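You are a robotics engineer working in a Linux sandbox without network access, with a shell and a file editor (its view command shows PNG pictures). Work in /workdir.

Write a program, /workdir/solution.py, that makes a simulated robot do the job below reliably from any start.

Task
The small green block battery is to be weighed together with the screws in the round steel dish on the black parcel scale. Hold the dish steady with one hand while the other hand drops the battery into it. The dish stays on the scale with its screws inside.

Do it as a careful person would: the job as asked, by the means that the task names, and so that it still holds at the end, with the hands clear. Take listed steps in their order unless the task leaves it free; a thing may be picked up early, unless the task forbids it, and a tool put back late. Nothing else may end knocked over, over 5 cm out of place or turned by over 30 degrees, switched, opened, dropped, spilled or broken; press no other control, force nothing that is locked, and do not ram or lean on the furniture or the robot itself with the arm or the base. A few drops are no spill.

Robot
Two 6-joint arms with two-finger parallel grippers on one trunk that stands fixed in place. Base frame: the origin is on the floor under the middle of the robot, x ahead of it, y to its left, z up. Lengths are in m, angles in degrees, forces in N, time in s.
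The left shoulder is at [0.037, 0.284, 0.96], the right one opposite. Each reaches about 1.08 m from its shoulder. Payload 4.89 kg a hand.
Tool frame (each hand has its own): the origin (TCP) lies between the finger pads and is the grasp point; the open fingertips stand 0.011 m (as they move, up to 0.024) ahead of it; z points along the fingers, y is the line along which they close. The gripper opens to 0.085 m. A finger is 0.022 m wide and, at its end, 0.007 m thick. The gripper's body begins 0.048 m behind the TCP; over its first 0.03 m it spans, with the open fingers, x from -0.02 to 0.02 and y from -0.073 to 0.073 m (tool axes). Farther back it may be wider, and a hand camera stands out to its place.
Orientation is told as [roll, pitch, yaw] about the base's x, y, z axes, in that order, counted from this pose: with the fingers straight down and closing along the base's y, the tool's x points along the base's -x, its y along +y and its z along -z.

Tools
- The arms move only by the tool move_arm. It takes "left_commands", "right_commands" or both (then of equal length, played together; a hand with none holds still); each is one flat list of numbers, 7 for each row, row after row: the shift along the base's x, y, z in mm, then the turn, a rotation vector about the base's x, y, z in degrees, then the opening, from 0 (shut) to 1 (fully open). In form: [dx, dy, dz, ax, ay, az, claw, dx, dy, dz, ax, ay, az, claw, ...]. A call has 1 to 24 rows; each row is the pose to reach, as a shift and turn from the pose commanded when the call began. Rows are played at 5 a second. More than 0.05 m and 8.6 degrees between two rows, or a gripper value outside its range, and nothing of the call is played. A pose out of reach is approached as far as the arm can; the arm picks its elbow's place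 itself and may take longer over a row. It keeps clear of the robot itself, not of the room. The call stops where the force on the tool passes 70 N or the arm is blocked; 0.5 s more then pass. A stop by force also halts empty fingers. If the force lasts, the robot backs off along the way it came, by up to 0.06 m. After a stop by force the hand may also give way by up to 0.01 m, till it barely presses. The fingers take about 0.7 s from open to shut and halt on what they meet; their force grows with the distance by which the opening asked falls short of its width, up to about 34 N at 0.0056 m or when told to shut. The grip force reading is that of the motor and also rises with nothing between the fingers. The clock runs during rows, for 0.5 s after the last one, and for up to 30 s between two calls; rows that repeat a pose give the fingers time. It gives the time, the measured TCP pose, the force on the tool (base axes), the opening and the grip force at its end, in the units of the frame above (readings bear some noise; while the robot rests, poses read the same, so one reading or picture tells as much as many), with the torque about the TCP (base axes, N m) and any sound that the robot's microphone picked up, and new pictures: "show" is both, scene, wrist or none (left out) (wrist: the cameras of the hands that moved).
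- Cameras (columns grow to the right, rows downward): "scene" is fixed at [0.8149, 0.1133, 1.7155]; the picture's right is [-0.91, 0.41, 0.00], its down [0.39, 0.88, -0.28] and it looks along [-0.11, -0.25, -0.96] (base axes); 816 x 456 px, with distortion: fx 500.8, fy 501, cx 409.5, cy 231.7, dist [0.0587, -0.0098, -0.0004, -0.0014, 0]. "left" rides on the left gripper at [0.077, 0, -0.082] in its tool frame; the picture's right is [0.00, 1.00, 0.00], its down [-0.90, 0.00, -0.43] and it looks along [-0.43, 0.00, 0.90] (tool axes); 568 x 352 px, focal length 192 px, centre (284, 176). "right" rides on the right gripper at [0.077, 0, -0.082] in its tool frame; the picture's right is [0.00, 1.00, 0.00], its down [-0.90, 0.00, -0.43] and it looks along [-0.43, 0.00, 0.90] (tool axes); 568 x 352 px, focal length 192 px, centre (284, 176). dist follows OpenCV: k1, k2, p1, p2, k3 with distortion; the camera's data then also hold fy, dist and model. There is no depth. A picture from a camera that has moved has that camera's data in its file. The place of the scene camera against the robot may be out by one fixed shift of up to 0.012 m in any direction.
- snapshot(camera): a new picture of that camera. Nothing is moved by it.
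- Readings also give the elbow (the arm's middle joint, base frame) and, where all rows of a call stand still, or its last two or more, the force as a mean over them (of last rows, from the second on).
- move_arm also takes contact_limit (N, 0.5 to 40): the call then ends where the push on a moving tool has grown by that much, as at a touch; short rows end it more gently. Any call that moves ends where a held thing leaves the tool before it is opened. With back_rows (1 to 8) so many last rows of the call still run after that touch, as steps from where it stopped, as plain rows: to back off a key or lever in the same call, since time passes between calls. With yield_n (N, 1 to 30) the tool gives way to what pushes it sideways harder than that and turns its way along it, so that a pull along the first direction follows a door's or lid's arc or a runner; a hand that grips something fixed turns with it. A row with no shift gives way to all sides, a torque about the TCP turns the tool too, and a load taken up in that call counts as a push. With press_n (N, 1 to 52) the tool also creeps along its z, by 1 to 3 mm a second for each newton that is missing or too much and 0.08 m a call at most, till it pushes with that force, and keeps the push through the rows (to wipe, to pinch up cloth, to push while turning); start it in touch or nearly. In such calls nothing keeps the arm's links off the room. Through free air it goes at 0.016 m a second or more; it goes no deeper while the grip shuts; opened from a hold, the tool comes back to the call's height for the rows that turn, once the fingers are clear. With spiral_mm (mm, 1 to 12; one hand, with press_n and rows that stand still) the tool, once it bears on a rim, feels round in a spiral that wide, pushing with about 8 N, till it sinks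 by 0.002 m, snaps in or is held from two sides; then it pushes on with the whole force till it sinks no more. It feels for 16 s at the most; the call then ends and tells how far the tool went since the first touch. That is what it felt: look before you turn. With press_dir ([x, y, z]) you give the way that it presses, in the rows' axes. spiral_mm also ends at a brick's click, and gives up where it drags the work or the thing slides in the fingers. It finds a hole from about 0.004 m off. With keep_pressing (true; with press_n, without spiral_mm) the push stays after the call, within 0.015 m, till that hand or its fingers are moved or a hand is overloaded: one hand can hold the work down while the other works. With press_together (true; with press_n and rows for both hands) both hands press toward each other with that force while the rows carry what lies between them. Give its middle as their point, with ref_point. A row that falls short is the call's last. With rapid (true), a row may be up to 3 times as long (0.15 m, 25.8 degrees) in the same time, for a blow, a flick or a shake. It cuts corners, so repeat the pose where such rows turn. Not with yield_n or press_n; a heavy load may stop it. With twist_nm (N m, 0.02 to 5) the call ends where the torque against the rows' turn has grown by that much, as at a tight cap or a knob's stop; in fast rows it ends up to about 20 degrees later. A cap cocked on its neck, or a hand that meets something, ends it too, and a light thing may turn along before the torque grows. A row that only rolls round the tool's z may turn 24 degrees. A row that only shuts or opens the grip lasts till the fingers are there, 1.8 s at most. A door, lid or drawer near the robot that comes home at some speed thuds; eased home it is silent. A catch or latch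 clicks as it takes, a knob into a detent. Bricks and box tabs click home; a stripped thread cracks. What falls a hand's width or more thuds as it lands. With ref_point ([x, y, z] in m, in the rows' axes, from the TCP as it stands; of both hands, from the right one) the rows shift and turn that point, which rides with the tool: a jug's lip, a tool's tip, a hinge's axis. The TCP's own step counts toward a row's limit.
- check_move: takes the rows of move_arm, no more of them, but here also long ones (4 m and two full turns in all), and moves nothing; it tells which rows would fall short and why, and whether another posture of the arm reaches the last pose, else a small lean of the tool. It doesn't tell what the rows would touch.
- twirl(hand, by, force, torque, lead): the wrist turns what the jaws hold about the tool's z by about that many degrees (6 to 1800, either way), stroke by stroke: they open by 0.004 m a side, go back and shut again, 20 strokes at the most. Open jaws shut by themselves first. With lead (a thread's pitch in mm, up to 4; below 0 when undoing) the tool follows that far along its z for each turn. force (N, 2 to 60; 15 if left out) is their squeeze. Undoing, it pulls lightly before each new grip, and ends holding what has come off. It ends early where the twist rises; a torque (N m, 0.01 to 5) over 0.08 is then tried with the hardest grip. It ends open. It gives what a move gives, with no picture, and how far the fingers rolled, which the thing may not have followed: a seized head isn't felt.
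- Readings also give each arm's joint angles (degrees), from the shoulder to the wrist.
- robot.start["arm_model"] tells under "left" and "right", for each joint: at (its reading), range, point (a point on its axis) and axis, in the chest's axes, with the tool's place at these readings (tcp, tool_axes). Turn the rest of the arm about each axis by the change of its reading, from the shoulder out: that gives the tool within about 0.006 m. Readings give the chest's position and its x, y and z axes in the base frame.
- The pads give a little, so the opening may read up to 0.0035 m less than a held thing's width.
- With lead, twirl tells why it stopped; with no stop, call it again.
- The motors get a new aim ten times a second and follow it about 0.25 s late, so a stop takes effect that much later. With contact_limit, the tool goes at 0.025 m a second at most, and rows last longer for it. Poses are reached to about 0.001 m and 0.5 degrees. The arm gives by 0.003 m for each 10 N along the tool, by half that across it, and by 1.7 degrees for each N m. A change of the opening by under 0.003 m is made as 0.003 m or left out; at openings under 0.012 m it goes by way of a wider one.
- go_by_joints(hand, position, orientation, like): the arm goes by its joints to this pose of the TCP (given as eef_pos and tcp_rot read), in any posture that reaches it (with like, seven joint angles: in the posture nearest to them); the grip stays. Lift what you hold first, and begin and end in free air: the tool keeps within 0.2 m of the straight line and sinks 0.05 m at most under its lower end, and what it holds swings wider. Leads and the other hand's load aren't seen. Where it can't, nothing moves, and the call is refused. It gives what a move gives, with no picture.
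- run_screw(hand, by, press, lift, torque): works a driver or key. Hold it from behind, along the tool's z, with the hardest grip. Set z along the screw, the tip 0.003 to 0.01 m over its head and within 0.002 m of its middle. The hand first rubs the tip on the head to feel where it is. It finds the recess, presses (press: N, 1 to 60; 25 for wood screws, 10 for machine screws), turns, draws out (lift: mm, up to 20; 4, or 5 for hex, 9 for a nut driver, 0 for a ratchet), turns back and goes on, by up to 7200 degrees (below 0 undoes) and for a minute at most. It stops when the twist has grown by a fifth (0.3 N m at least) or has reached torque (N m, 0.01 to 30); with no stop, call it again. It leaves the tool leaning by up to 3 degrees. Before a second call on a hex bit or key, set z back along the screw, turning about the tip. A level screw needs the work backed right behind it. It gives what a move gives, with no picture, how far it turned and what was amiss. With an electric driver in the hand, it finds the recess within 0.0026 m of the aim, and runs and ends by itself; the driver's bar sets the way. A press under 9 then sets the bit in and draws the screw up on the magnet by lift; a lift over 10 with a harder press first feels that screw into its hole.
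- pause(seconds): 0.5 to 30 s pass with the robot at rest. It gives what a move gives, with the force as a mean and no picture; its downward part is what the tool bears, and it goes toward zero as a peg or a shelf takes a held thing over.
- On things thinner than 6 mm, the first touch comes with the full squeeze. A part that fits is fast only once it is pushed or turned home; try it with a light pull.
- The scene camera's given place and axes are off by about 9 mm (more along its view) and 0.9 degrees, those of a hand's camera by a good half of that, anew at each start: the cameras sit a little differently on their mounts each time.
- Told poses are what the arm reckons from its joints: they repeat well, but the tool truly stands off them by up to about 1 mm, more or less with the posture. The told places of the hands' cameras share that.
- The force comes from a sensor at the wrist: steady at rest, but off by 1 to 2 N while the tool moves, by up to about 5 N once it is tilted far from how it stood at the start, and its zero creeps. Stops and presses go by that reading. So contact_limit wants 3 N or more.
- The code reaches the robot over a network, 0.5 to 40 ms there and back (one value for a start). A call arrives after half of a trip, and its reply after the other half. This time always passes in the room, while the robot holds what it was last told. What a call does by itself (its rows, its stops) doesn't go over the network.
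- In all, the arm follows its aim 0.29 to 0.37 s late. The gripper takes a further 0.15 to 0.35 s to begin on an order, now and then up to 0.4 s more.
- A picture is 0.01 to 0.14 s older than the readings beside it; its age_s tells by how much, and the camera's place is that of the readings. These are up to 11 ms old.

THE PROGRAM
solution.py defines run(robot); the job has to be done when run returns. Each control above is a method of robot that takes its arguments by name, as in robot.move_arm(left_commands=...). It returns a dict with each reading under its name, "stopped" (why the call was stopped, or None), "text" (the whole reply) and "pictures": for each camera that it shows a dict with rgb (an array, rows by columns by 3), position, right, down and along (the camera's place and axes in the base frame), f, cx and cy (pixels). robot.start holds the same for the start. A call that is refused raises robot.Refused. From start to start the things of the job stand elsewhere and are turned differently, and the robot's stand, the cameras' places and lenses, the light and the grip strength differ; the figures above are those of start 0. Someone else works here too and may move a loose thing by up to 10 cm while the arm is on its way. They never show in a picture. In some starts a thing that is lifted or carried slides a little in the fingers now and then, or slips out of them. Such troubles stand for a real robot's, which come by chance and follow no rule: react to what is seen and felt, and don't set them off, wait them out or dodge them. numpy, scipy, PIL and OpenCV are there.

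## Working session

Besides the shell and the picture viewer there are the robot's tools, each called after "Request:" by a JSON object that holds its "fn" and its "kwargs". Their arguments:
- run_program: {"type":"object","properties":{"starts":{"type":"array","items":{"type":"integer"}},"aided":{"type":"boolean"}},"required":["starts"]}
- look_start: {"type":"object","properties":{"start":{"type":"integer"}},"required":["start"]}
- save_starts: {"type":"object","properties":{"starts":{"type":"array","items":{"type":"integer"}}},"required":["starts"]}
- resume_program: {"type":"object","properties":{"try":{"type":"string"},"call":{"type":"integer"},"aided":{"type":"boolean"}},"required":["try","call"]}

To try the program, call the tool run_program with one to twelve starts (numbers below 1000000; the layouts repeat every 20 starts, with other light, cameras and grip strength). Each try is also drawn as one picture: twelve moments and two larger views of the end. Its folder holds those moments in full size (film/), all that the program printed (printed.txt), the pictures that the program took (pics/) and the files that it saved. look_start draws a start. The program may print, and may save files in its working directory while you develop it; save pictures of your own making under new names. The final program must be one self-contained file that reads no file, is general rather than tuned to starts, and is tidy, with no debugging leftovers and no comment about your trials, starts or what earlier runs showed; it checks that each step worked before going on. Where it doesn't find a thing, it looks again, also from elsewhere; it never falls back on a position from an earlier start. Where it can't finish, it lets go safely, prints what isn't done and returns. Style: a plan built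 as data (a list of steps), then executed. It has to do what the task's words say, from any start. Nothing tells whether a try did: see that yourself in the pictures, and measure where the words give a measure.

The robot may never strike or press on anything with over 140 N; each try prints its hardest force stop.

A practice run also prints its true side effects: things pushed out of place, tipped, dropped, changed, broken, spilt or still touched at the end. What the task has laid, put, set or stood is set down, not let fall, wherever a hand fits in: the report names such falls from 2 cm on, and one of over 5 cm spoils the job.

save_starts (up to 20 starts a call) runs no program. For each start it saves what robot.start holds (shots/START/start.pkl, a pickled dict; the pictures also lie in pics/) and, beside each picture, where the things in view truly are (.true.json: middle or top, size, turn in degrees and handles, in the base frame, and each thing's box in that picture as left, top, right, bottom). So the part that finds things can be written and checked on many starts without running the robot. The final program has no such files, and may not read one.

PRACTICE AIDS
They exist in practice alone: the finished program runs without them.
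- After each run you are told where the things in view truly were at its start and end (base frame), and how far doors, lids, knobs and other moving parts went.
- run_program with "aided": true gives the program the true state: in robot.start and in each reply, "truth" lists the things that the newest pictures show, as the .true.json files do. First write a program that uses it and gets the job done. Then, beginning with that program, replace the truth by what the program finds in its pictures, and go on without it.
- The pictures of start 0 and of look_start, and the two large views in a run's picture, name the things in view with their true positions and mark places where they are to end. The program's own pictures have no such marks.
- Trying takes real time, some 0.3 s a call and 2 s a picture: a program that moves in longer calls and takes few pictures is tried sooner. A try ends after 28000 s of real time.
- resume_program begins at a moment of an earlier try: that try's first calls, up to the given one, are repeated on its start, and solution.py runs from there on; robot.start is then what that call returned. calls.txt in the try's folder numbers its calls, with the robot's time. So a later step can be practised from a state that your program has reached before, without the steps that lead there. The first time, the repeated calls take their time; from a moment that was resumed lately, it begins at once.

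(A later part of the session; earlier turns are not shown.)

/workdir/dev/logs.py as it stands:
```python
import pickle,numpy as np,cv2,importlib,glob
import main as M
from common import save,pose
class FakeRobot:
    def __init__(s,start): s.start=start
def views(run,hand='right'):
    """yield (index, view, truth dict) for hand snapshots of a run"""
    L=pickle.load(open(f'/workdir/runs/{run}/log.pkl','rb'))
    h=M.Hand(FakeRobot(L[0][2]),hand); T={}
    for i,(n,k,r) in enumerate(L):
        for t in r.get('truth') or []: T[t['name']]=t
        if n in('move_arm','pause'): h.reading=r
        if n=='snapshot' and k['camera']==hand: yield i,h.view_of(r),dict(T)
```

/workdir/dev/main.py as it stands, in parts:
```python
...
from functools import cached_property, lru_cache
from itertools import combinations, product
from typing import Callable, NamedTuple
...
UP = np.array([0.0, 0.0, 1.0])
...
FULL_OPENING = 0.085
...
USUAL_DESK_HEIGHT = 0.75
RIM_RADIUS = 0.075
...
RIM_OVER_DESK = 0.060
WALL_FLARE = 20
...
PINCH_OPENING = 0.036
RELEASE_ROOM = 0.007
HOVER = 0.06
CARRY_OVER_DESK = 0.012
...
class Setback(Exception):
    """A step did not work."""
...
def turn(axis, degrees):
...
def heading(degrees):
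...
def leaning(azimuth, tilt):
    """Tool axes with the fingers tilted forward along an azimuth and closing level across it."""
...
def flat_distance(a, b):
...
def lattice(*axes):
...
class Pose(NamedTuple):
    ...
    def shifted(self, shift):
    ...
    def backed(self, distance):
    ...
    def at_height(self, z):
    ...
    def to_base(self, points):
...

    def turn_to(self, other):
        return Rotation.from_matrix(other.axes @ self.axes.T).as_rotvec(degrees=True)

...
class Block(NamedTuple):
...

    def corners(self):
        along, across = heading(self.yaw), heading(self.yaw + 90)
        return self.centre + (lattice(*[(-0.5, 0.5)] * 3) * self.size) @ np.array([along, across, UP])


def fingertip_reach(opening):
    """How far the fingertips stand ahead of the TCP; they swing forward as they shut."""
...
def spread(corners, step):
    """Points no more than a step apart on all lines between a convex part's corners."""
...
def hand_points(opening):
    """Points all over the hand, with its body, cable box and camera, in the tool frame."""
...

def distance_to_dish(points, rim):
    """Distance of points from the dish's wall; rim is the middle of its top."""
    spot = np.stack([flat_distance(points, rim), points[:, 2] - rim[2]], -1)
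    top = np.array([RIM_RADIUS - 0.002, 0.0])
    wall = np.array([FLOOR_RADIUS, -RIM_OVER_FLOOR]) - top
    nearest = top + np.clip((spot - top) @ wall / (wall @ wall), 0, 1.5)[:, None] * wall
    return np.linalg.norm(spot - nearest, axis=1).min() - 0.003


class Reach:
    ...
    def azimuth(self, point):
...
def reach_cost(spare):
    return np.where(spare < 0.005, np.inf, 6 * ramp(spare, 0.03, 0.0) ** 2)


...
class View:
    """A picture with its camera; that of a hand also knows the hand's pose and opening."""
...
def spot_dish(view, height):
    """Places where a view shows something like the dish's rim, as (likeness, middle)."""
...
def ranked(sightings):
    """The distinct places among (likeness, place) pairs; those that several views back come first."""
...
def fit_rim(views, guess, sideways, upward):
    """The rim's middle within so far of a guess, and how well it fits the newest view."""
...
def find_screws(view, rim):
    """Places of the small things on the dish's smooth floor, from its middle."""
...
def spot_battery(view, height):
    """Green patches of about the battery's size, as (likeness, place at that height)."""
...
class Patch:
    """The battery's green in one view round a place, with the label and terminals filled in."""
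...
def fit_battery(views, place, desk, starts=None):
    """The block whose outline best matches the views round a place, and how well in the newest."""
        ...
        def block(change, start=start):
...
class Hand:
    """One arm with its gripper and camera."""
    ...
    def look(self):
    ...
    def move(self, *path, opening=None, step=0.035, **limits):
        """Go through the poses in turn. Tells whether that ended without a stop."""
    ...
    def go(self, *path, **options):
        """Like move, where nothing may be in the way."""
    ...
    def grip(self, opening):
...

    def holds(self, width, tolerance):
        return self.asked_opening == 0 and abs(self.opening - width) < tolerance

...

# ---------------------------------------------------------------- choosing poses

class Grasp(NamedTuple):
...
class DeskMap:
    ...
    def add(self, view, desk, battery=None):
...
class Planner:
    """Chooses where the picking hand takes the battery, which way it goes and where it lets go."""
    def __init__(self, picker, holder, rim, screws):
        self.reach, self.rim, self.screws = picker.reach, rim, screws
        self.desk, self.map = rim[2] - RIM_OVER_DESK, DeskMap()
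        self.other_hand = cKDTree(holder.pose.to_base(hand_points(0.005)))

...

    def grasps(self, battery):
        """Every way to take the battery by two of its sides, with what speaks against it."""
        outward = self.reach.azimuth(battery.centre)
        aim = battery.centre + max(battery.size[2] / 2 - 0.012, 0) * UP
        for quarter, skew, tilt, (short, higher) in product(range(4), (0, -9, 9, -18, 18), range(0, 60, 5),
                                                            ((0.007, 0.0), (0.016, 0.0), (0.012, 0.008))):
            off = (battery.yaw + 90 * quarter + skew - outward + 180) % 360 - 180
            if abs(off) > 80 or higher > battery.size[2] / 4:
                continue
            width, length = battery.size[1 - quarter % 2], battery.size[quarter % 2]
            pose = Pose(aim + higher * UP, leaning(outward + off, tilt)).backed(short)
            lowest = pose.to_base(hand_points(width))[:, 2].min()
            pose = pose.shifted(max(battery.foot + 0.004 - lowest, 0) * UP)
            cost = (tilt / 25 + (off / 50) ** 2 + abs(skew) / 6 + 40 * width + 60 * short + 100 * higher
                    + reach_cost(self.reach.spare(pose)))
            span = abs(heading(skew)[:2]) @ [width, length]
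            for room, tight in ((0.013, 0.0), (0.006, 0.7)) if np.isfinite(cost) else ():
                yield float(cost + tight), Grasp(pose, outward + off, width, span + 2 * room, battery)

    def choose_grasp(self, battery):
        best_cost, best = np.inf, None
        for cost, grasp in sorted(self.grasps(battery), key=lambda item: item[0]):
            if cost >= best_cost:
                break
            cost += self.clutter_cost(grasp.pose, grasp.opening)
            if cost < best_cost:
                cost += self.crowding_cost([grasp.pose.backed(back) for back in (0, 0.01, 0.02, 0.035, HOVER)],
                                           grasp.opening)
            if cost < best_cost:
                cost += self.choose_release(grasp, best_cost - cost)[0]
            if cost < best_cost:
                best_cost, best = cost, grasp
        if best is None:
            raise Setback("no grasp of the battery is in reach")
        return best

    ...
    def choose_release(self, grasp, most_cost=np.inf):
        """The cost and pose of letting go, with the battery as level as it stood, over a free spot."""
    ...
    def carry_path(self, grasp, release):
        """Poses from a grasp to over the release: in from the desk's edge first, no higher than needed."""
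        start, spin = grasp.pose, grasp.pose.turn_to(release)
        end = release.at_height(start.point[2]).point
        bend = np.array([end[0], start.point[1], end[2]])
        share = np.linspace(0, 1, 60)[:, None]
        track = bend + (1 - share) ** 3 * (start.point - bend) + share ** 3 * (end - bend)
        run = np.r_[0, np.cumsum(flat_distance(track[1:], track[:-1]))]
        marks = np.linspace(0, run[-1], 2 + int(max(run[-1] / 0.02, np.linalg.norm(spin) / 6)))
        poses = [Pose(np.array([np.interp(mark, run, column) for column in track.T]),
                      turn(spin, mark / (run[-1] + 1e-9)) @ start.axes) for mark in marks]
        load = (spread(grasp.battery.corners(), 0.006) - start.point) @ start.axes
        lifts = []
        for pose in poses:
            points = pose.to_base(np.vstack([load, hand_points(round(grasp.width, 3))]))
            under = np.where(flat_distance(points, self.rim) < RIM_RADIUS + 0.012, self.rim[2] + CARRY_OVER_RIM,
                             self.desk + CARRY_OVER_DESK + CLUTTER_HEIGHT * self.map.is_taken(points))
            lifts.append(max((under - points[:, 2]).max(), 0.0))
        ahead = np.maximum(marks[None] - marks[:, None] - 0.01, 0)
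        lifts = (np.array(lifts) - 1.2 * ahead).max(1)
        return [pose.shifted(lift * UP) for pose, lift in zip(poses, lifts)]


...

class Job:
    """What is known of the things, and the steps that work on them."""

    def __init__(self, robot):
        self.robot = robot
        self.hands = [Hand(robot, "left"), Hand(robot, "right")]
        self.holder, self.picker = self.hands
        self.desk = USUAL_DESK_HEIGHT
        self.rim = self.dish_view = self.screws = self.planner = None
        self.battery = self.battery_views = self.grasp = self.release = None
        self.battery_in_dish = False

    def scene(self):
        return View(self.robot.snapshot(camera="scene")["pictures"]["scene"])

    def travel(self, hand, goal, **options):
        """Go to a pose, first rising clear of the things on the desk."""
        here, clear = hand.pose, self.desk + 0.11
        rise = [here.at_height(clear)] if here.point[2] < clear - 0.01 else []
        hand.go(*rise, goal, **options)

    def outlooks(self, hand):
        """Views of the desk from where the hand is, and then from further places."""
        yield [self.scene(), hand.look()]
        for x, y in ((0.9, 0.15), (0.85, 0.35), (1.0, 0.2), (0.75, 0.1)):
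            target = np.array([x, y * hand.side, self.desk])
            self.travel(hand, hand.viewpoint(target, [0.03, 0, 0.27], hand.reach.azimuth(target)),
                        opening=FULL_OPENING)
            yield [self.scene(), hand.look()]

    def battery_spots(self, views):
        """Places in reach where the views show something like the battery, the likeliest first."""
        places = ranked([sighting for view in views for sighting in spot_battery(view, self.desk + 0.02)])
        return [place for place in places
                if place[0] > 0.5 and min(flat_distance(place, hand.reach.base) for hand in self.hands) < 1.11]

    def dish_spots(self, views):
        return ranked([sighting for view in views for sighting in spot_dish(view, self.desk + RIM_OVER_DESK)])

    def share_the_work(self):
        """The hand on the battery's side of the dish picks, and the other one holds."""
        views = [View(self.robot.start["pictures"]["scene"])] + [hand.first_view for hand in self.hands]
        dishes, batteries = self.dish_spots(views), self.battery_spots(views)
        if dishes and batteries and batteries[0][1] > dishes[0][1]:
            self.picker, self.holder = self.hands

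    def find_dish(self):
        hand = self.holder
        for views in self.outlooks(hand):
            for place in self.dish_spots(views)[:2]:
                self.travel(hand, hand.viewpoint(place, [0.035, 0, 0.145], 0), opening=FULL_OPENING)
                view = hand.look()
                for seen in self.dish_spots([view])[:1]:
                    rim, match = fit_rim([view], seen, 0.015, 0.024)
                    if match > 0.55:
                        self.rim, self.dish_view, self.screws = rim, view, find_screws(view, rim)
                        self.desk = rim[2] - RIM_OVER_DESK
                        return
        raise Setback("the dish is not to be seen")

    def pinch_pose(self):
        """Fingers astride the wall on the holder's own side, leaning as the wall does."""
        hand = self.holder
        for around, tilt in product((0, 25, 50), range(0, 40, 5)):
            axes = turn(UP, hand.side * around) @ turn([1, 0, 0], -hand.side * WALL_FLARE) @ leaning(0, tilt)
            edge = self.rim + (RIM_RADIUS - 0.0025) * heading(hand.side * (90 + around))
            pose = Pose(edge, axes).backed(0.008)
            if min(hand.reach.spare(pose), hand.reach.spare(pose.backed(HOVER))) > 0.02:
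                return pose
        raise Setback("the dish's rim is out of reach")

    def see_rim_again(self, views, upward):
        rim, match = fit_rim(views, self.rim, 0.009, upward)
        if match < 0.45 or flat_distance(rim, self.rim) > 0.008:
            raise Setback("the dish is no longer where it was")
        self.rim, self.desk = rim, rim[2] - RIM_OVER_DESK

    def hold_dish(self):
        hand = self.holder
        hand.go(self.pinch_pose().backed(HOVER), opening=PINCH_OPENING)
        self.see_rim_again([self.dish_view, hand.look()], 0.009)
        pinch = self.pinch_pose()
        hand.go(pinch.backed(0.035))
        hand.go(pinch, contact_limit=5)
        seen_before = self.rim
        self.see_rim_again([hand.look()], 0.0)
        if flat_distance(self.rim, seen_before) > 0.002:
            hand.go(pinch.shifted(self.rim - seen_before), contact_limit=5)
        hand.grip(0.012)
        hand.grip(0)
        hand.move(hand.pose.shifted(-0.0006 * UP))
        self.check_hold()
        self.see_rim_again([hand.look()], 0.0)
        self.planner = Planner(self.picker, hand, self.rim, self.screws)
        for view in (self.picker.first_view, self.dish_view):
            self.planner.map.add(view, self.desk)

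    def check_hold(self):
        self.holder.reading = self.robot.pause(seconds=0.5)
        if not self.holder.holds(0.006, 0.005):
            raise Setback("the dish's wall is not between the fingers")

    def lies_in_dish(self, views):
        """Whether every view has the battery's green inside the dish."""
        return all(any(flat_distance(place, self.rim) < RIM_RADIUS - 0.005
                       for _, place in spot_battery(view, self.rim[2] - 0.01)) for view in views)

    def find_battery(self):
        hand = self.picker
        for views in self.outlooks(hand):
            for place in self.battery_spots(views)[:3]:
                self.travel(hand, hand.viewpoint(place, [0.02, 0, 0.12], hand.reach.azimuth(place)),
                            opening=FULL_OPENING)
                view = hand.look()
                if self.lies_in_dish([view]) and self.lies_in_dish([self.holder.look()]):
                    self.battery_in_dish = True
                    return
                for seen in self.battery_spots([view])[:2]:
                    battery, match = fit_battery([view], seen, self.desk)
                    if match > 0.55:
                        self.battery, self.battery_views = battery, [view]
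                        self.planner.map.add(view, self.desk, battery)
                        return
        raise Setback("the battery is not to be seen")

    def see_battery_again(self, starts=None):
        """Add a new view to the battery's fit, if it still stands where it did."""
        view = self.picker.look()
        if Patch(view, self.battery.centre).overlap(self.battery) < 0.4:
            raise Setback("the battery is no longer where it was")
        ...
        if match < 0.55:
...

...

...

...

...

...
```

View /workdir/view/t11.png

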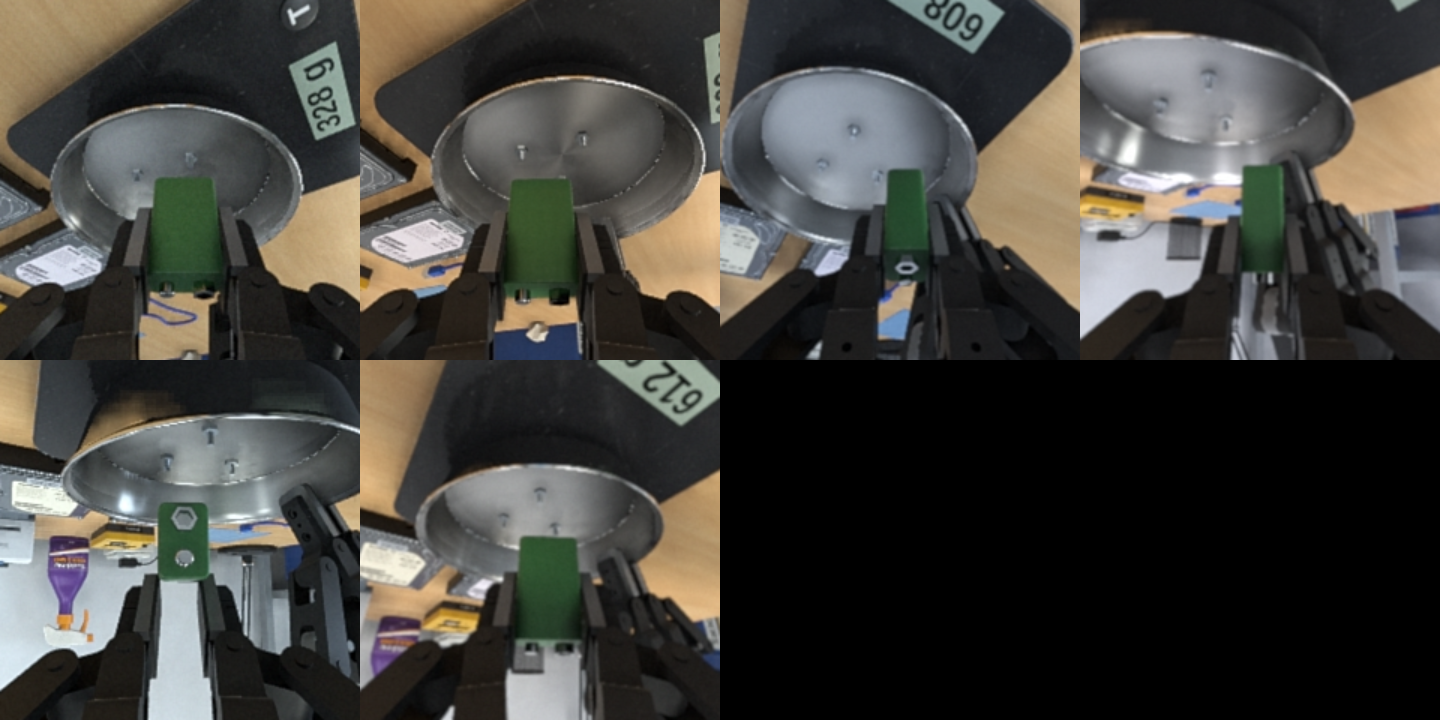

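View /workdir/runs/008_start5/film.png

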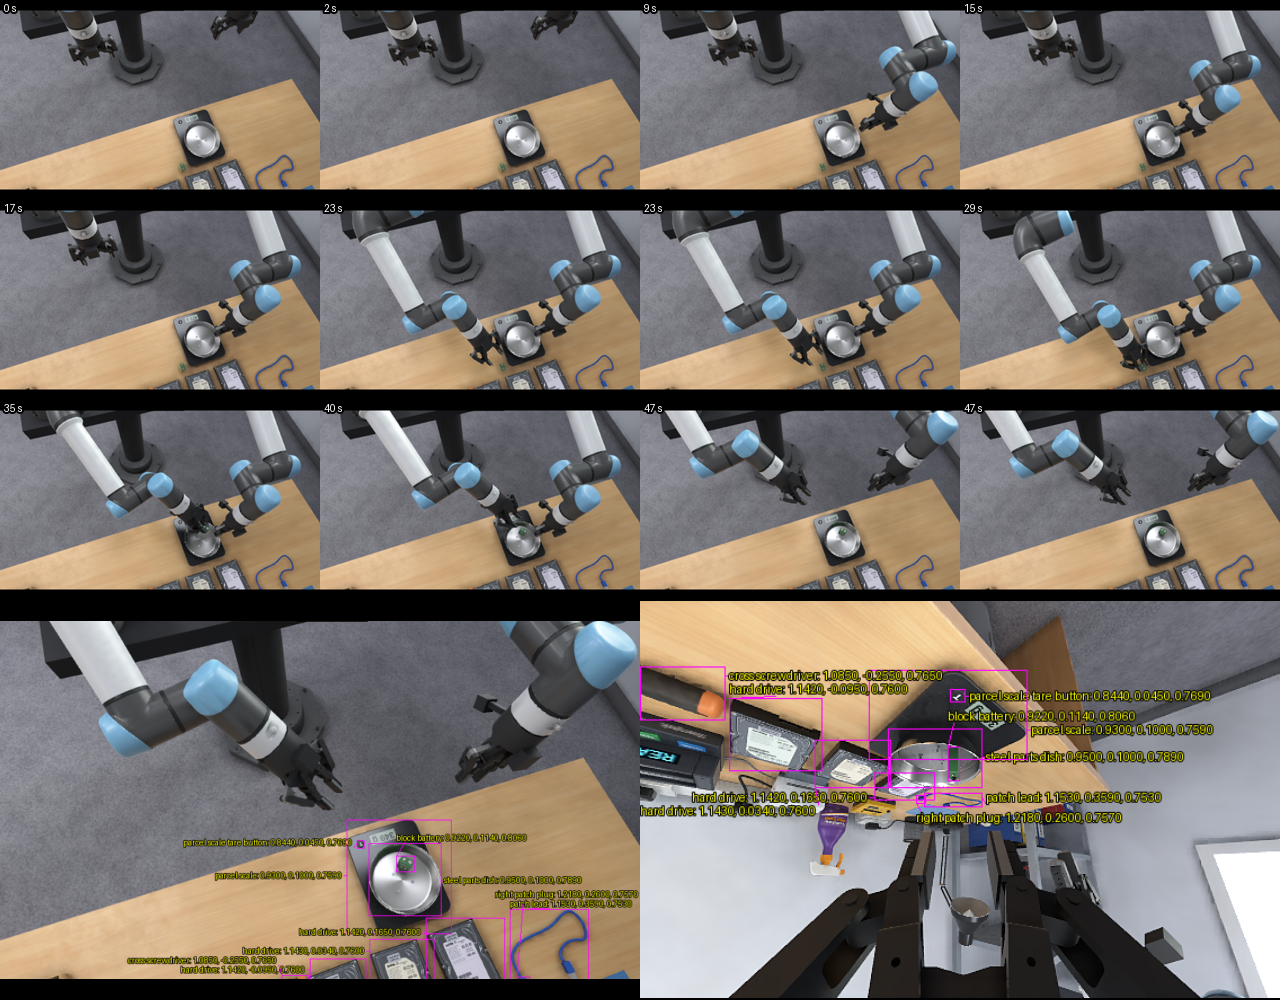

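```bash
cd /workdir/dev; cp main.py main_v1.py; python - <<'EOF'
s=open('main.py').read()

# ---- geometry helpers
s=s.replace('''    def corners(self):
        along, across = heading(self.yaw), heading(self.yaw + 90)
        return self.centre + (lattice(*[(-0.5, 0.5)] * 3) * self.size) @ np.array([along, across, UP])
''','''    def points(self, shares):
        along, across = heading(self.yaw), heading(self.yaw + 90)
        return self.centre + (lattice(shares, shares, shares) * self.size) @ np.array([along, across, UP])

    def corners(self):
        return self.points((-0.5, 0.5))

    def span(self, direction):
        """Its extent along a level direction, allowing for terminals at either end."""
        size = np.array(self.size[:2])
        return abs(heading(np.array([self.yaw, self.yaw + 90])) @ direction) @ (size + 0.007 * (size > 0.04))
''')
s=s.replace('''    def turn_to(self, other):''','''    def to_tool(self, points):
        return (points - self.point) @ self.axes

    def turn_to(self, other):''')
s=s.replace('''def distance_to_dish(points, rim):''','''def pad_overlap(pose, block):
    """The area of the block's outline that lies between the pads, were they shut on it."""
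    span = block.span(pose.axes[:, 1])
    x, _, z = pose.to_tool(block.points(np.linspace(-0.45, 0.45, 10))).T
    return np.mean((abs(x) < 0.011) & (z < fingertip_reach(span))) * np.prod(block.size) / span


def distance_to_dish(points, rim):''')

# ---- Hand
a=s.index('    def holds(self, width, tolerance):'); b=s.index('# ---------------------------------------------------------------- choosing poses')
s=s[:a]+'''    def holds(self, thinnest, thickest):
        return self.asked_opening == 0 and thinnest < self.opening < thickest

    def points(self):
        return self.pose.to_base(hand_points(round(self.opening, 3)))


'''+s[b:]

# ---- Planner
s=s.replace("self.other_hand = cKDTree(holder.pose.to_base(hand_points(0.005)))","self.other_hand = cKDTree(holder.points())\n        self.failed_poses = []")
a=s.index('    def grasps(self, battery):'); b=s.index('    def choose_grasp(')
s=s[:a]+'''    def grasps(self, battery):
        """Every way to take the battery by two of its sides, with what speaks against it."""
        outward = self.reach.azimuth(battery.centre)
        aim = battery.centre + max(battery.size[2] / 2 - 0.012, 0) * UP
        for quarter, skew, tilt, (short, higher) in product(range(4), GRASP_SKEWS, range(0, 60, 5), GRASP_DEPTHS):
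            off = (battery.yaw + 90 * quarter + skew - outward + 180) % 360 - 180
            if abs(off) > 85:
                continue
            pose = Pose(aim + higher * UP, leaning(outward + off, tilt)).backed(short)
            width, span = battery.size[1 - quarter % 2], battery.span(pose.axes[:, 1])
            lowest = pose.to_base(hand_points(width))[:, 2].min()
            pose = pose.shifted(max(battery.foot + 0.004 - lowest, 0) * UP)
            overlap, spare = pad_overlap(pose, battery), self.reach.spare(pose)
            if overlap < 1.5 * LEAST_PAD_OVERLAP or spare < LEAST_SPARE_REACH:
                continue
            repeats = sum(flat_distance(pose.point, failed.point) < 0.02 and np.linalg.norm(pose.turn_to(failed)) < 20
                          for failed in self.failed_poses)
            cost = (tilt / 25 + (off / 50) ** 2 + abs(skew) / 6 + 40 * width + 5e-4 / overlap + 3 * repeats
                    + float(reach_cost(spare)))
            for room, tightness in ((0.013, 0.0), (0.006, 0.7)):
                yield cost + tightness, Grasp(pose, outward + off, width, min(span + 2 * room, FULL_OPENING), battery)

'''+s[b:]
s=s.replace("np.where(spare < 0.005, np.inf,","np.where(spare < LEAST_SPARE_REACH, np.inf,")
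s=s.replace("load = (spread(grasp.battery.corners(), 0.006) - start.point) @ start.axes","load = start.to_tool(spread(grasp.battery.corners(), 0.006))")
s=s.replace("lifts.append(max((under - points[:, 2]).max(), 0.0))","lifts.append(max((under - points[:, 2]).max(), CARRY_OVER_DESK))")
s=s.replace('''RELEASE_ROOM = 0.007
''','''GRASP_SKEWS = (0, -9, 9, -18, 18, -30, 30, 45)
GRASP_DEPTHS = ((0.007, 0.0), (0.016, 0.0), (0.012, 0.008))     # short of the aim, and over it
LEAST_PAD_OVERLAP = 6e-5
LEAST_SPARE_REACH = 0.005
RELEASE_ROOM = 0.007
''')
s=s.replace("from itertools import combinations, product","from itertools import combinations, cycle, product")

a=s.index('class Job:')
s=s[:a]+'''class Job:
    """What is known of the things, and the steps that work on them."""

    def __init__(self, robot):
        self.robot = robot
        self.hands = [Hand(robot, "left"), Hand(robot, "right")]
        self.holder, self.picker = self.hands
        self.desk = USUAL_DESK_HEIGHT
        self.rim = self.dish_view = self.screws = self.planner = None
        self.battery = self.battery_view = self.grasp = self.release = None
        self.battery_in_dish = False
        self.look_swings = cycle((0, -25, 20))

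    def travel(self, hand, goal, opening):
        """Go to a pose by a way that keeps the whole hand above the dish's height."""
        def raised(pose):
            lowest = pose.to_base(hand_points(FULL_OPENING))[:, 2].min()
            return pose.shifted(max(self.desk + RIM_OVER_DESK + 0.015 - lowest, 0) * UP)

        hand.go(raised(hand.pose), raised(goal), goal, opening=opening)

    def look_at(self, hand, target, in_tool, azimuth):
        """A view from the most upright free pose that has the target about at this place in the tool frame."""
        other_hand = cKDTree(next(other for other in self.hands if other is not hand).points())
        for further, tilt in product((0.0, 0.04, 0.08, 0.13, 0.2), range(0, 45, 5)):
            axes = leaning(azimuth, tilt)
            pose = Pose(target - axes @ in_tool - further * heading(hand.reach.azimuth(target)), axes)
            if (hand.reach.spare(pose) > 0.015
                    and other_hand.query(pose.to_base(hand_points(FULL_OPENING))[::3])[0].min() > 0.03):
                self.travel(hand, pose, FULL_OPENING)
                break
        return hand.look()

    def outlooks(self, hand):
        """Views of the desk from all cameras: as the hand stands, and then with it at further places."""
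        def other_views():
            scene = View(self.robot.snapshot(camera="scene")["pictures"]["scene"])
            return [scene] + [other.look() for other in self.hands if other is not hand]

        yield [hand.look()] + other_views()
        for x, y in ((0.9, 0.15), (0.85, 0.35), (1.05, 0.2), (0.75, 0.1), (1.0, 0.0)):
            target = np.array([x, y * hand.side, self.desk])
            yield [self.look_at(hand, target, [0.03, 0, 0.27], hand.reach.azimuth(target))] + other_views()

    def battery_spots(self, views):
        """Places in reach where the views show something like the battery, the likeliest first."""
        places = ranked([sighting for view in views for sighting in spot_battery(view, self.desk + 0.02)])
        return [place for place in places
                if place[0] > 0.5 and min(flat_distance(place, hand.reach.base) for hand in self.hands) < 1.11]

    def dish_spots(self, views):
        return ranked([sighting for view in views for sighting in spot_dish(view, self.desk + RIM_OVER_DESK)])

    def share_the_work(self):
        """The hand on the battery's side of the dish picks, and the other one holds."""
        views = [View(self.robot.start["pictures"]["scene"])] + [hand.first_view for hand in self.hands]
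        dishes, batteries = self.dish_spots(views), self.battery_spots(views)
        if dishes and batteries and batteries[0][1] > dishes[0][1]:
            self.picker, self.holder = self.hands

    def find_dish(self):
        for views in self.outlooks(self.holder):
            for place in self.dish_spots(views)[:2]:
                view = self.look_at(self.holder, place, [0.035, 0, 0.145], 0)
                for seen in self.dish_spots([view])[:1]:
                    rim, match = fit_rim([view], seen, 0.015, 0.024)
                    if match > 0.55:
                        self.rim, self.dish_view, self.screws = rim, view, find_screws(view, rim)
                        self.desk = rim[2] - RIM_OVER_DESK
                        return
        raise Setback("the dish is not to be seen")

    def pinch_pose(self):
        """Fingers astride the wall on the holder's own side, leaning as the wall does."""
        hand = self.holder
        for around, tilt in product((0, 25, 50), range(0, 40, 5)):
            axes = turn(UP, hand.side * around) @ turn([1, 0, 0], -hand.side * WALL_FLARE) @ leaning(0, tilt)
            edge = self.rim + (RIM_RADIUS - 0.0025) * heading(hand.side * (90 + around))
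            pose = Pose(edge, axes).backed(0.008)
            if min(hand.reach.spare(pose), hand.reach.spare(pose.backed(HOVER))) > 0.02:
                return pose
        raise Setback("the dish's rim is out of reach")

    def see_rim_again(self, views, upward):
        rim, match = fit_rim(views, self.rim, 0.009, upward)
        if match < 0.45 or flat_distance(rim, self.rim) > 0.008:
            raise Setback("the dish is no longer where it was")
        self.rim, self.desk = rim, rim[2] - RIM_OVER_DESK

    def hold_dish(self):
        hand = self.holder
        self.travel(hand, self.pinch_pose().backed(HOVER), PINCH_OPENING)
        self.see_rim_again([self.dish_view, hand.look()], 0.009)
        pinch = self.pinch_pose()
        hand.go(pinch.backed(0.035))
        hand.go(pinch, contact_limit=5)
        seen_before = self.rim
        self.see_rim_again([hand.look()], 0.0)
        if flat_distance(self.rim, seen_before) > 0.002:
            hand.go(pinch.shifted(self.rim - seen_before), contact_limit=5)
        hand.grip(0.012)
        hand.grip(0)
        hand.move(hand.pose.shifted(-0.0005 * UP))      # leaves the dish's weight on the scale
        self.check_hold()
        self.see_rim_again([hand.look()], 0.0)
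        self.planner = Planner(self.picker, hand, self.rim, self.screws)
        for view in (self.picker.first_view, self.dish_view):
            self.planner.map.add(view, self.desk)

    def check_hold(self):
        self.holder.reading = self.robot.pause(seconds=0.5)
        if not self.holder.holds(0.001, 0.011):
            raise Setback("the dish's wall is not between the fingers")

    def shows_battery_in_dish(self, view):
        return any(flat_distance(place, self.rim) < RIM_RADIUS - 0.005
                   for _, place in spot_battery(view, self.rim[2] - 0.01))

    def find_battery(self):
        hand, self.battery_in_dish = self.picker, False
        for views in self.outlooks(hand):
            for place in self.battery_spots(views)[:3]:
                view = self.look_at(hand, place, [0.02, 0, 0.12], hand.reach.azimuth(place) + next(self.look_swings))
                if self.shows_battery_in_dish(view) and self.shows_battery_in_dish(self.holder.look()):
                    self.battery_in_dish = True
                    return
                for seen in self.battery_spots([view])[:2]:
                    battery, match = fit_battery([view], seen, self.desk)
                    if match > 0.55:
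                        self.battery, self.battery_view = battery, view
                        self.planner.map.add(view, self.desk, battery)
                        return
        raise Setback("the battery is not to be seen")

    def see_battery_again(self, starts=None):
        """Fit the battery to a new view and the last one together, if it has stayed where it was."""
        view, place = self.picker.look(), self.battery.centre
        if Patch(view, place).overlap(self.battery) > 0.3:
            battery, match = fit_battery([self.battery_view, view], place, self.desk, starts)
            if match > max(0.5, fit_battery([view], place, self.desk, [battery])[1] - 0.15):
                self.battery, self.battery_view = battery, view
                return
        raise Setback("the battery is no longer where it was")

    def aim_at_battery(self):
        """Bring the open fingers before the battery, and choose the grasp anew from what they see there."""
        grasp = self.planner.choose_grasp(self.battery)
        self.travel(self.picker, grasp.pose.backed(HOVER), grasp.opening)
        self.see_battery_again()
        self.grasp = self.planner.choose_grasp(self.battery)
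        self.travel(self.picker, self.grasp.pose.backed(HOVER), self.grasp.opening)

    def grasp_battery(self):
        hand, grasp = self.picker, self.grasp
        self.planner.failed_poses.append(grasp.pose)
        hand.go(grasp.pose.backed(0.045))
        if not hand.move(grasp.pose, contact_limit=4):
            hand.move(hand.pose.backed(0.002))
        self.see_battery_again([self.battery])
        if pad_overlap(hand.pose, self.battery) < LEAST_PAD_OVERLAP:
            raise Setback("the fingers did not get round the battery")
        closing = hand.pose.axes[:, 1]
        aside = hand.pose.to_tool(self.battery.centre)[1]
        if abs(aside) > 0.0015:
            hand.move(hand.pose.shifted(aside * closing), contact_limit=4)
        hand.grip(0)
        if not hand.holds(grasp.width - 0.005, self.battery.span(closing) + 0.006):
            raise Setback("the fingers did not shut on the battery")
        self.planner.failed_poses.pop()
        self.grasp = grasp._replace(pose=hand.pose, width=hand.opening, battery=self.battery)

    def battery_in_hand(self):
        return self.picker.holds(0.01, FULL_OPENING)

    def check_load(self):
        if not self.battery_in_hand():
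            raise Setback("the battery slipped out of the fingers")

    def carry_battery(self):
        self.release = self.planner.choose_release(self.grasp)[1]
        if self.release is None:
            raise Setback("the dish is out of reach with this grasp")
        path = self.planner.carry_path(self.grasp, self.release)
        self.picker.move(*path)
        self.check_load()
        if np.linalg.norm(self.picker.pose.point - path[-1].point) > 0.008:
            raise Setback("the hand did not get over the dish")

    def lower_battery(self, goal):
        """Go down to a pose, or until the battery touches; a touch far above it is tried once more."""
        hand = self.picker
        touched = not hand.move(goal, contact_limit=3)
        if touched and self.battery_in_hand() and hand.pose.point[2] > goal.point[2] + 0.012:
            touched = not hand.move(goal, contact_limit=4)
        if touched:
            hand.move(hand.pose.shifted(0.002 * UP))

    def drop_battery(self):
        self.lower_battery(self.release)
        self.check_load()
        self.let_go(self.picker, self.picker.opening + 2 * RELEASE_ROOM, 0.04)

    def see_battery_in_dish(self):
        self.battery_in_dish = all(self.shows_battery_in_dish(hand.look()) for hand in self.hands)
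        if not self.battery_in_dish:
            raise Setback("the battery is not seen in the dish")

    def let_go(self, hand, opening, rise):
        """Open the fingers, lift them, and draw them off along their length."""
        if hand.pose.point[2] < self.desk + 0.11:
            hand.grip(max(opening, hand.asked_opening))
            raised = hand.pose.shifted(rise * UP)
            hand.move(raised, raised.backed(HOVER), step=0.02)

    def let_go_of_dish(self):
        self.let_go(self.holder, PINCH_OPENING, 0.0)

    def let_go_of_battery(self):
        """Free the picking hand; what it still holds is set down first."""
        hand = self.picker
        if self.battery_in_hand():
            self.lower_battery(hand.pose.at_height(min(self.grasp.pose.point[2], hand.pose.point[2])))
        self.let_go(hand, hand.opening + 2 * RELEASE_ROOM if hand.asked_opening == 0 else 0.0, 0.03)

    def let_go_of_both(self):
        self.let_go_of_battery()
        self.let_go_of_dish()

    def check_result(self):
        views = [self.holder.look(), self.picker.look()]
        rim, match = fit_rim(views[:1], self.rim, 0.021, 0.0)
        if match < 0.45 or flat_distance(rim, self.rim) > 0.02 or not any(map(self.shows_battery_in_dish, views)):
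            raise Setback("the dish is not seen in its place with the battery inside")

    def withdraw(self):
        for hand in self.hands:
            away = -0.12 * heading(hand.reach.azimuth(hand.pose.point)) + 0.03 * hand.side * heading(90.0)
            hand.move(hand.pose.shifted(away).at_height(max(hand.pose.point[2], self.desk + 0.22)))

    def start_over(self):
        self.let_go_of_both()
        self.withdraw()


class Step(NamedTuple):
    name: str
    do: Callable
    undo: Callable = None       # frees the hands after a setback
    resume: Callable = None     # the step to go on from after a setback; with none, the job ends there
    fetches: bool = False       # not needed once the battery lies in the dish


PLAN = [
    Step("share the work between the hands", Job.share_the_work),
    Step("find the dish", Job.find_dish),
    Step("hold the dish by its rim", Job.hold_dish, Job.let_go_of_dish, Job.find_dish),
    Step("find the battery", Job.find_battery),
    Step("aim at the battery", Job.aim_at_battery, Job.let_go_of_battery, Job.find_battery, True),
    Step("grasp the battery", Job.grasp_battery, Job.let_go_of_battery, Job.find_battery, True),
    Step("carry the battery over the dish", Job.carry_battery, Job.let_go_of_battery, Job.find_battery, True),
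    Step("make sure that the dish is held", Job.check_hold, Job.start_over, Job.find_dish, True),
    Step("drop the battery into the dish", Job.drop_battery, Job.let_go_of_battery, Job.find_battery, True),
    Step("see the battery lie in the dish", Job.see_battery_in_dish, None, Job.find_battery, True),
    Step("let go of the dish", Job.let_go_of_dish),
    Step("check the result", Job.check_result, Job.withdraw, Job.find_dish),
    Step("take the hands clear", Job.withdraw),
]
MOST_SETBACKS = 12


def attempt(job, name, action):
    """Do one thing and tell whether it worked."""
    try:
        action(job)
    except (Setback, job.robot.Refused) as trouble:
        print(f"Could not {name}: {trouble}.")
        return False
    return True


def run(robot):
    job = Job(robot)
    index = setbacks = 0
    while index < len(PLAN):
        step = PLAN[index]
        if (step.fetches and job.battery_in_dish) or attempt(job, step.name, step.do):
            index += 1
            continue
        setbacks += 1
        if step.resume is None or setbacks > MOST_SETBACKS:
            attempt(job, "let go", Job.start_over)
            print("Not done: " + "; ".join(later.name for later in PLAN[index:-1]) + ".")
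            return
        if step.undo:
            attempt(job, "free the hands", step.undo)
        index = [earlier.do for earlier in PLAN].index(step.resume)
    print("Done: the battery lies in the dish on the scale.")
'''
open('main.py','w').write(s)
EOF
python t10.py 007; cat main.py hook.py > ../solution.py
```

```text
007_start11 az 64 open 0.043 tilt 35 spare 0.040 z 0.796 0.2s [12, 12, 12, 12, 12, 12, 23, 46, 69, 79, 79, 79, 79] minspare 0.026
007_start2 az 2 open 0.043 tilt 10 spare 0.036 z 0.798 0.3s [12, 12, 12, 12, 12, 12, 12, 12, 12, 12, 12, 12, 12, 20, 44, 68, 79, 79, 79, 79] minspare 0.021
007_start3 az 0 open 0.052 tilt 25 spare 0.192 z 0.789 0.5s [12, 12, 12, 12, 12, 12, 12, 12, 12, 12, 12, 12, 23, 46, 68, 79, 79, 79, 79] minspare 0.026
007_start4 az 5 open 0.052 tilt 25 spare 0.208 z 0.789 0.3s [12, 12, 12, 12, 12, 12, 12, 12, 12, 12, 12, 24, 47, 69, 79, 79, 79, 79] minspare 0.032
007_start5 az 18 open 0.036 tilt 50 spare 0.033 z 0.793 0.6s [16, 19, 24, 47, 69, 79, 79, 79, 79, 79, 79, 79] minspare 0.035
007_start6 az -1 open 0.043 tilt 30 spare 0.076 z 0.789 0.3s [12, 12, 12, 12, 12, 12, 12, 12, 12, 12, 12, 12, 12, 12, 12, 12, 20, 44, 68, 79, 79, 79, 79] minspare 0.024
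007_start8 az 15 open 0.051 tilt 40 spare 0.199 z 0.788 0.5s [12, 12, 12, 12, 12, 12, 12, 12, 12, 12, 22, 45, 69, 80, 80, 80, 80] minspare 0.032
007_start9 az -9 open 0.052 tilt 30 spare 0.144 z 0.789 0.6s [12, 12, 12, 12, 21, 45, 68, 79, 79, 79, 79] minspare 0.023
```

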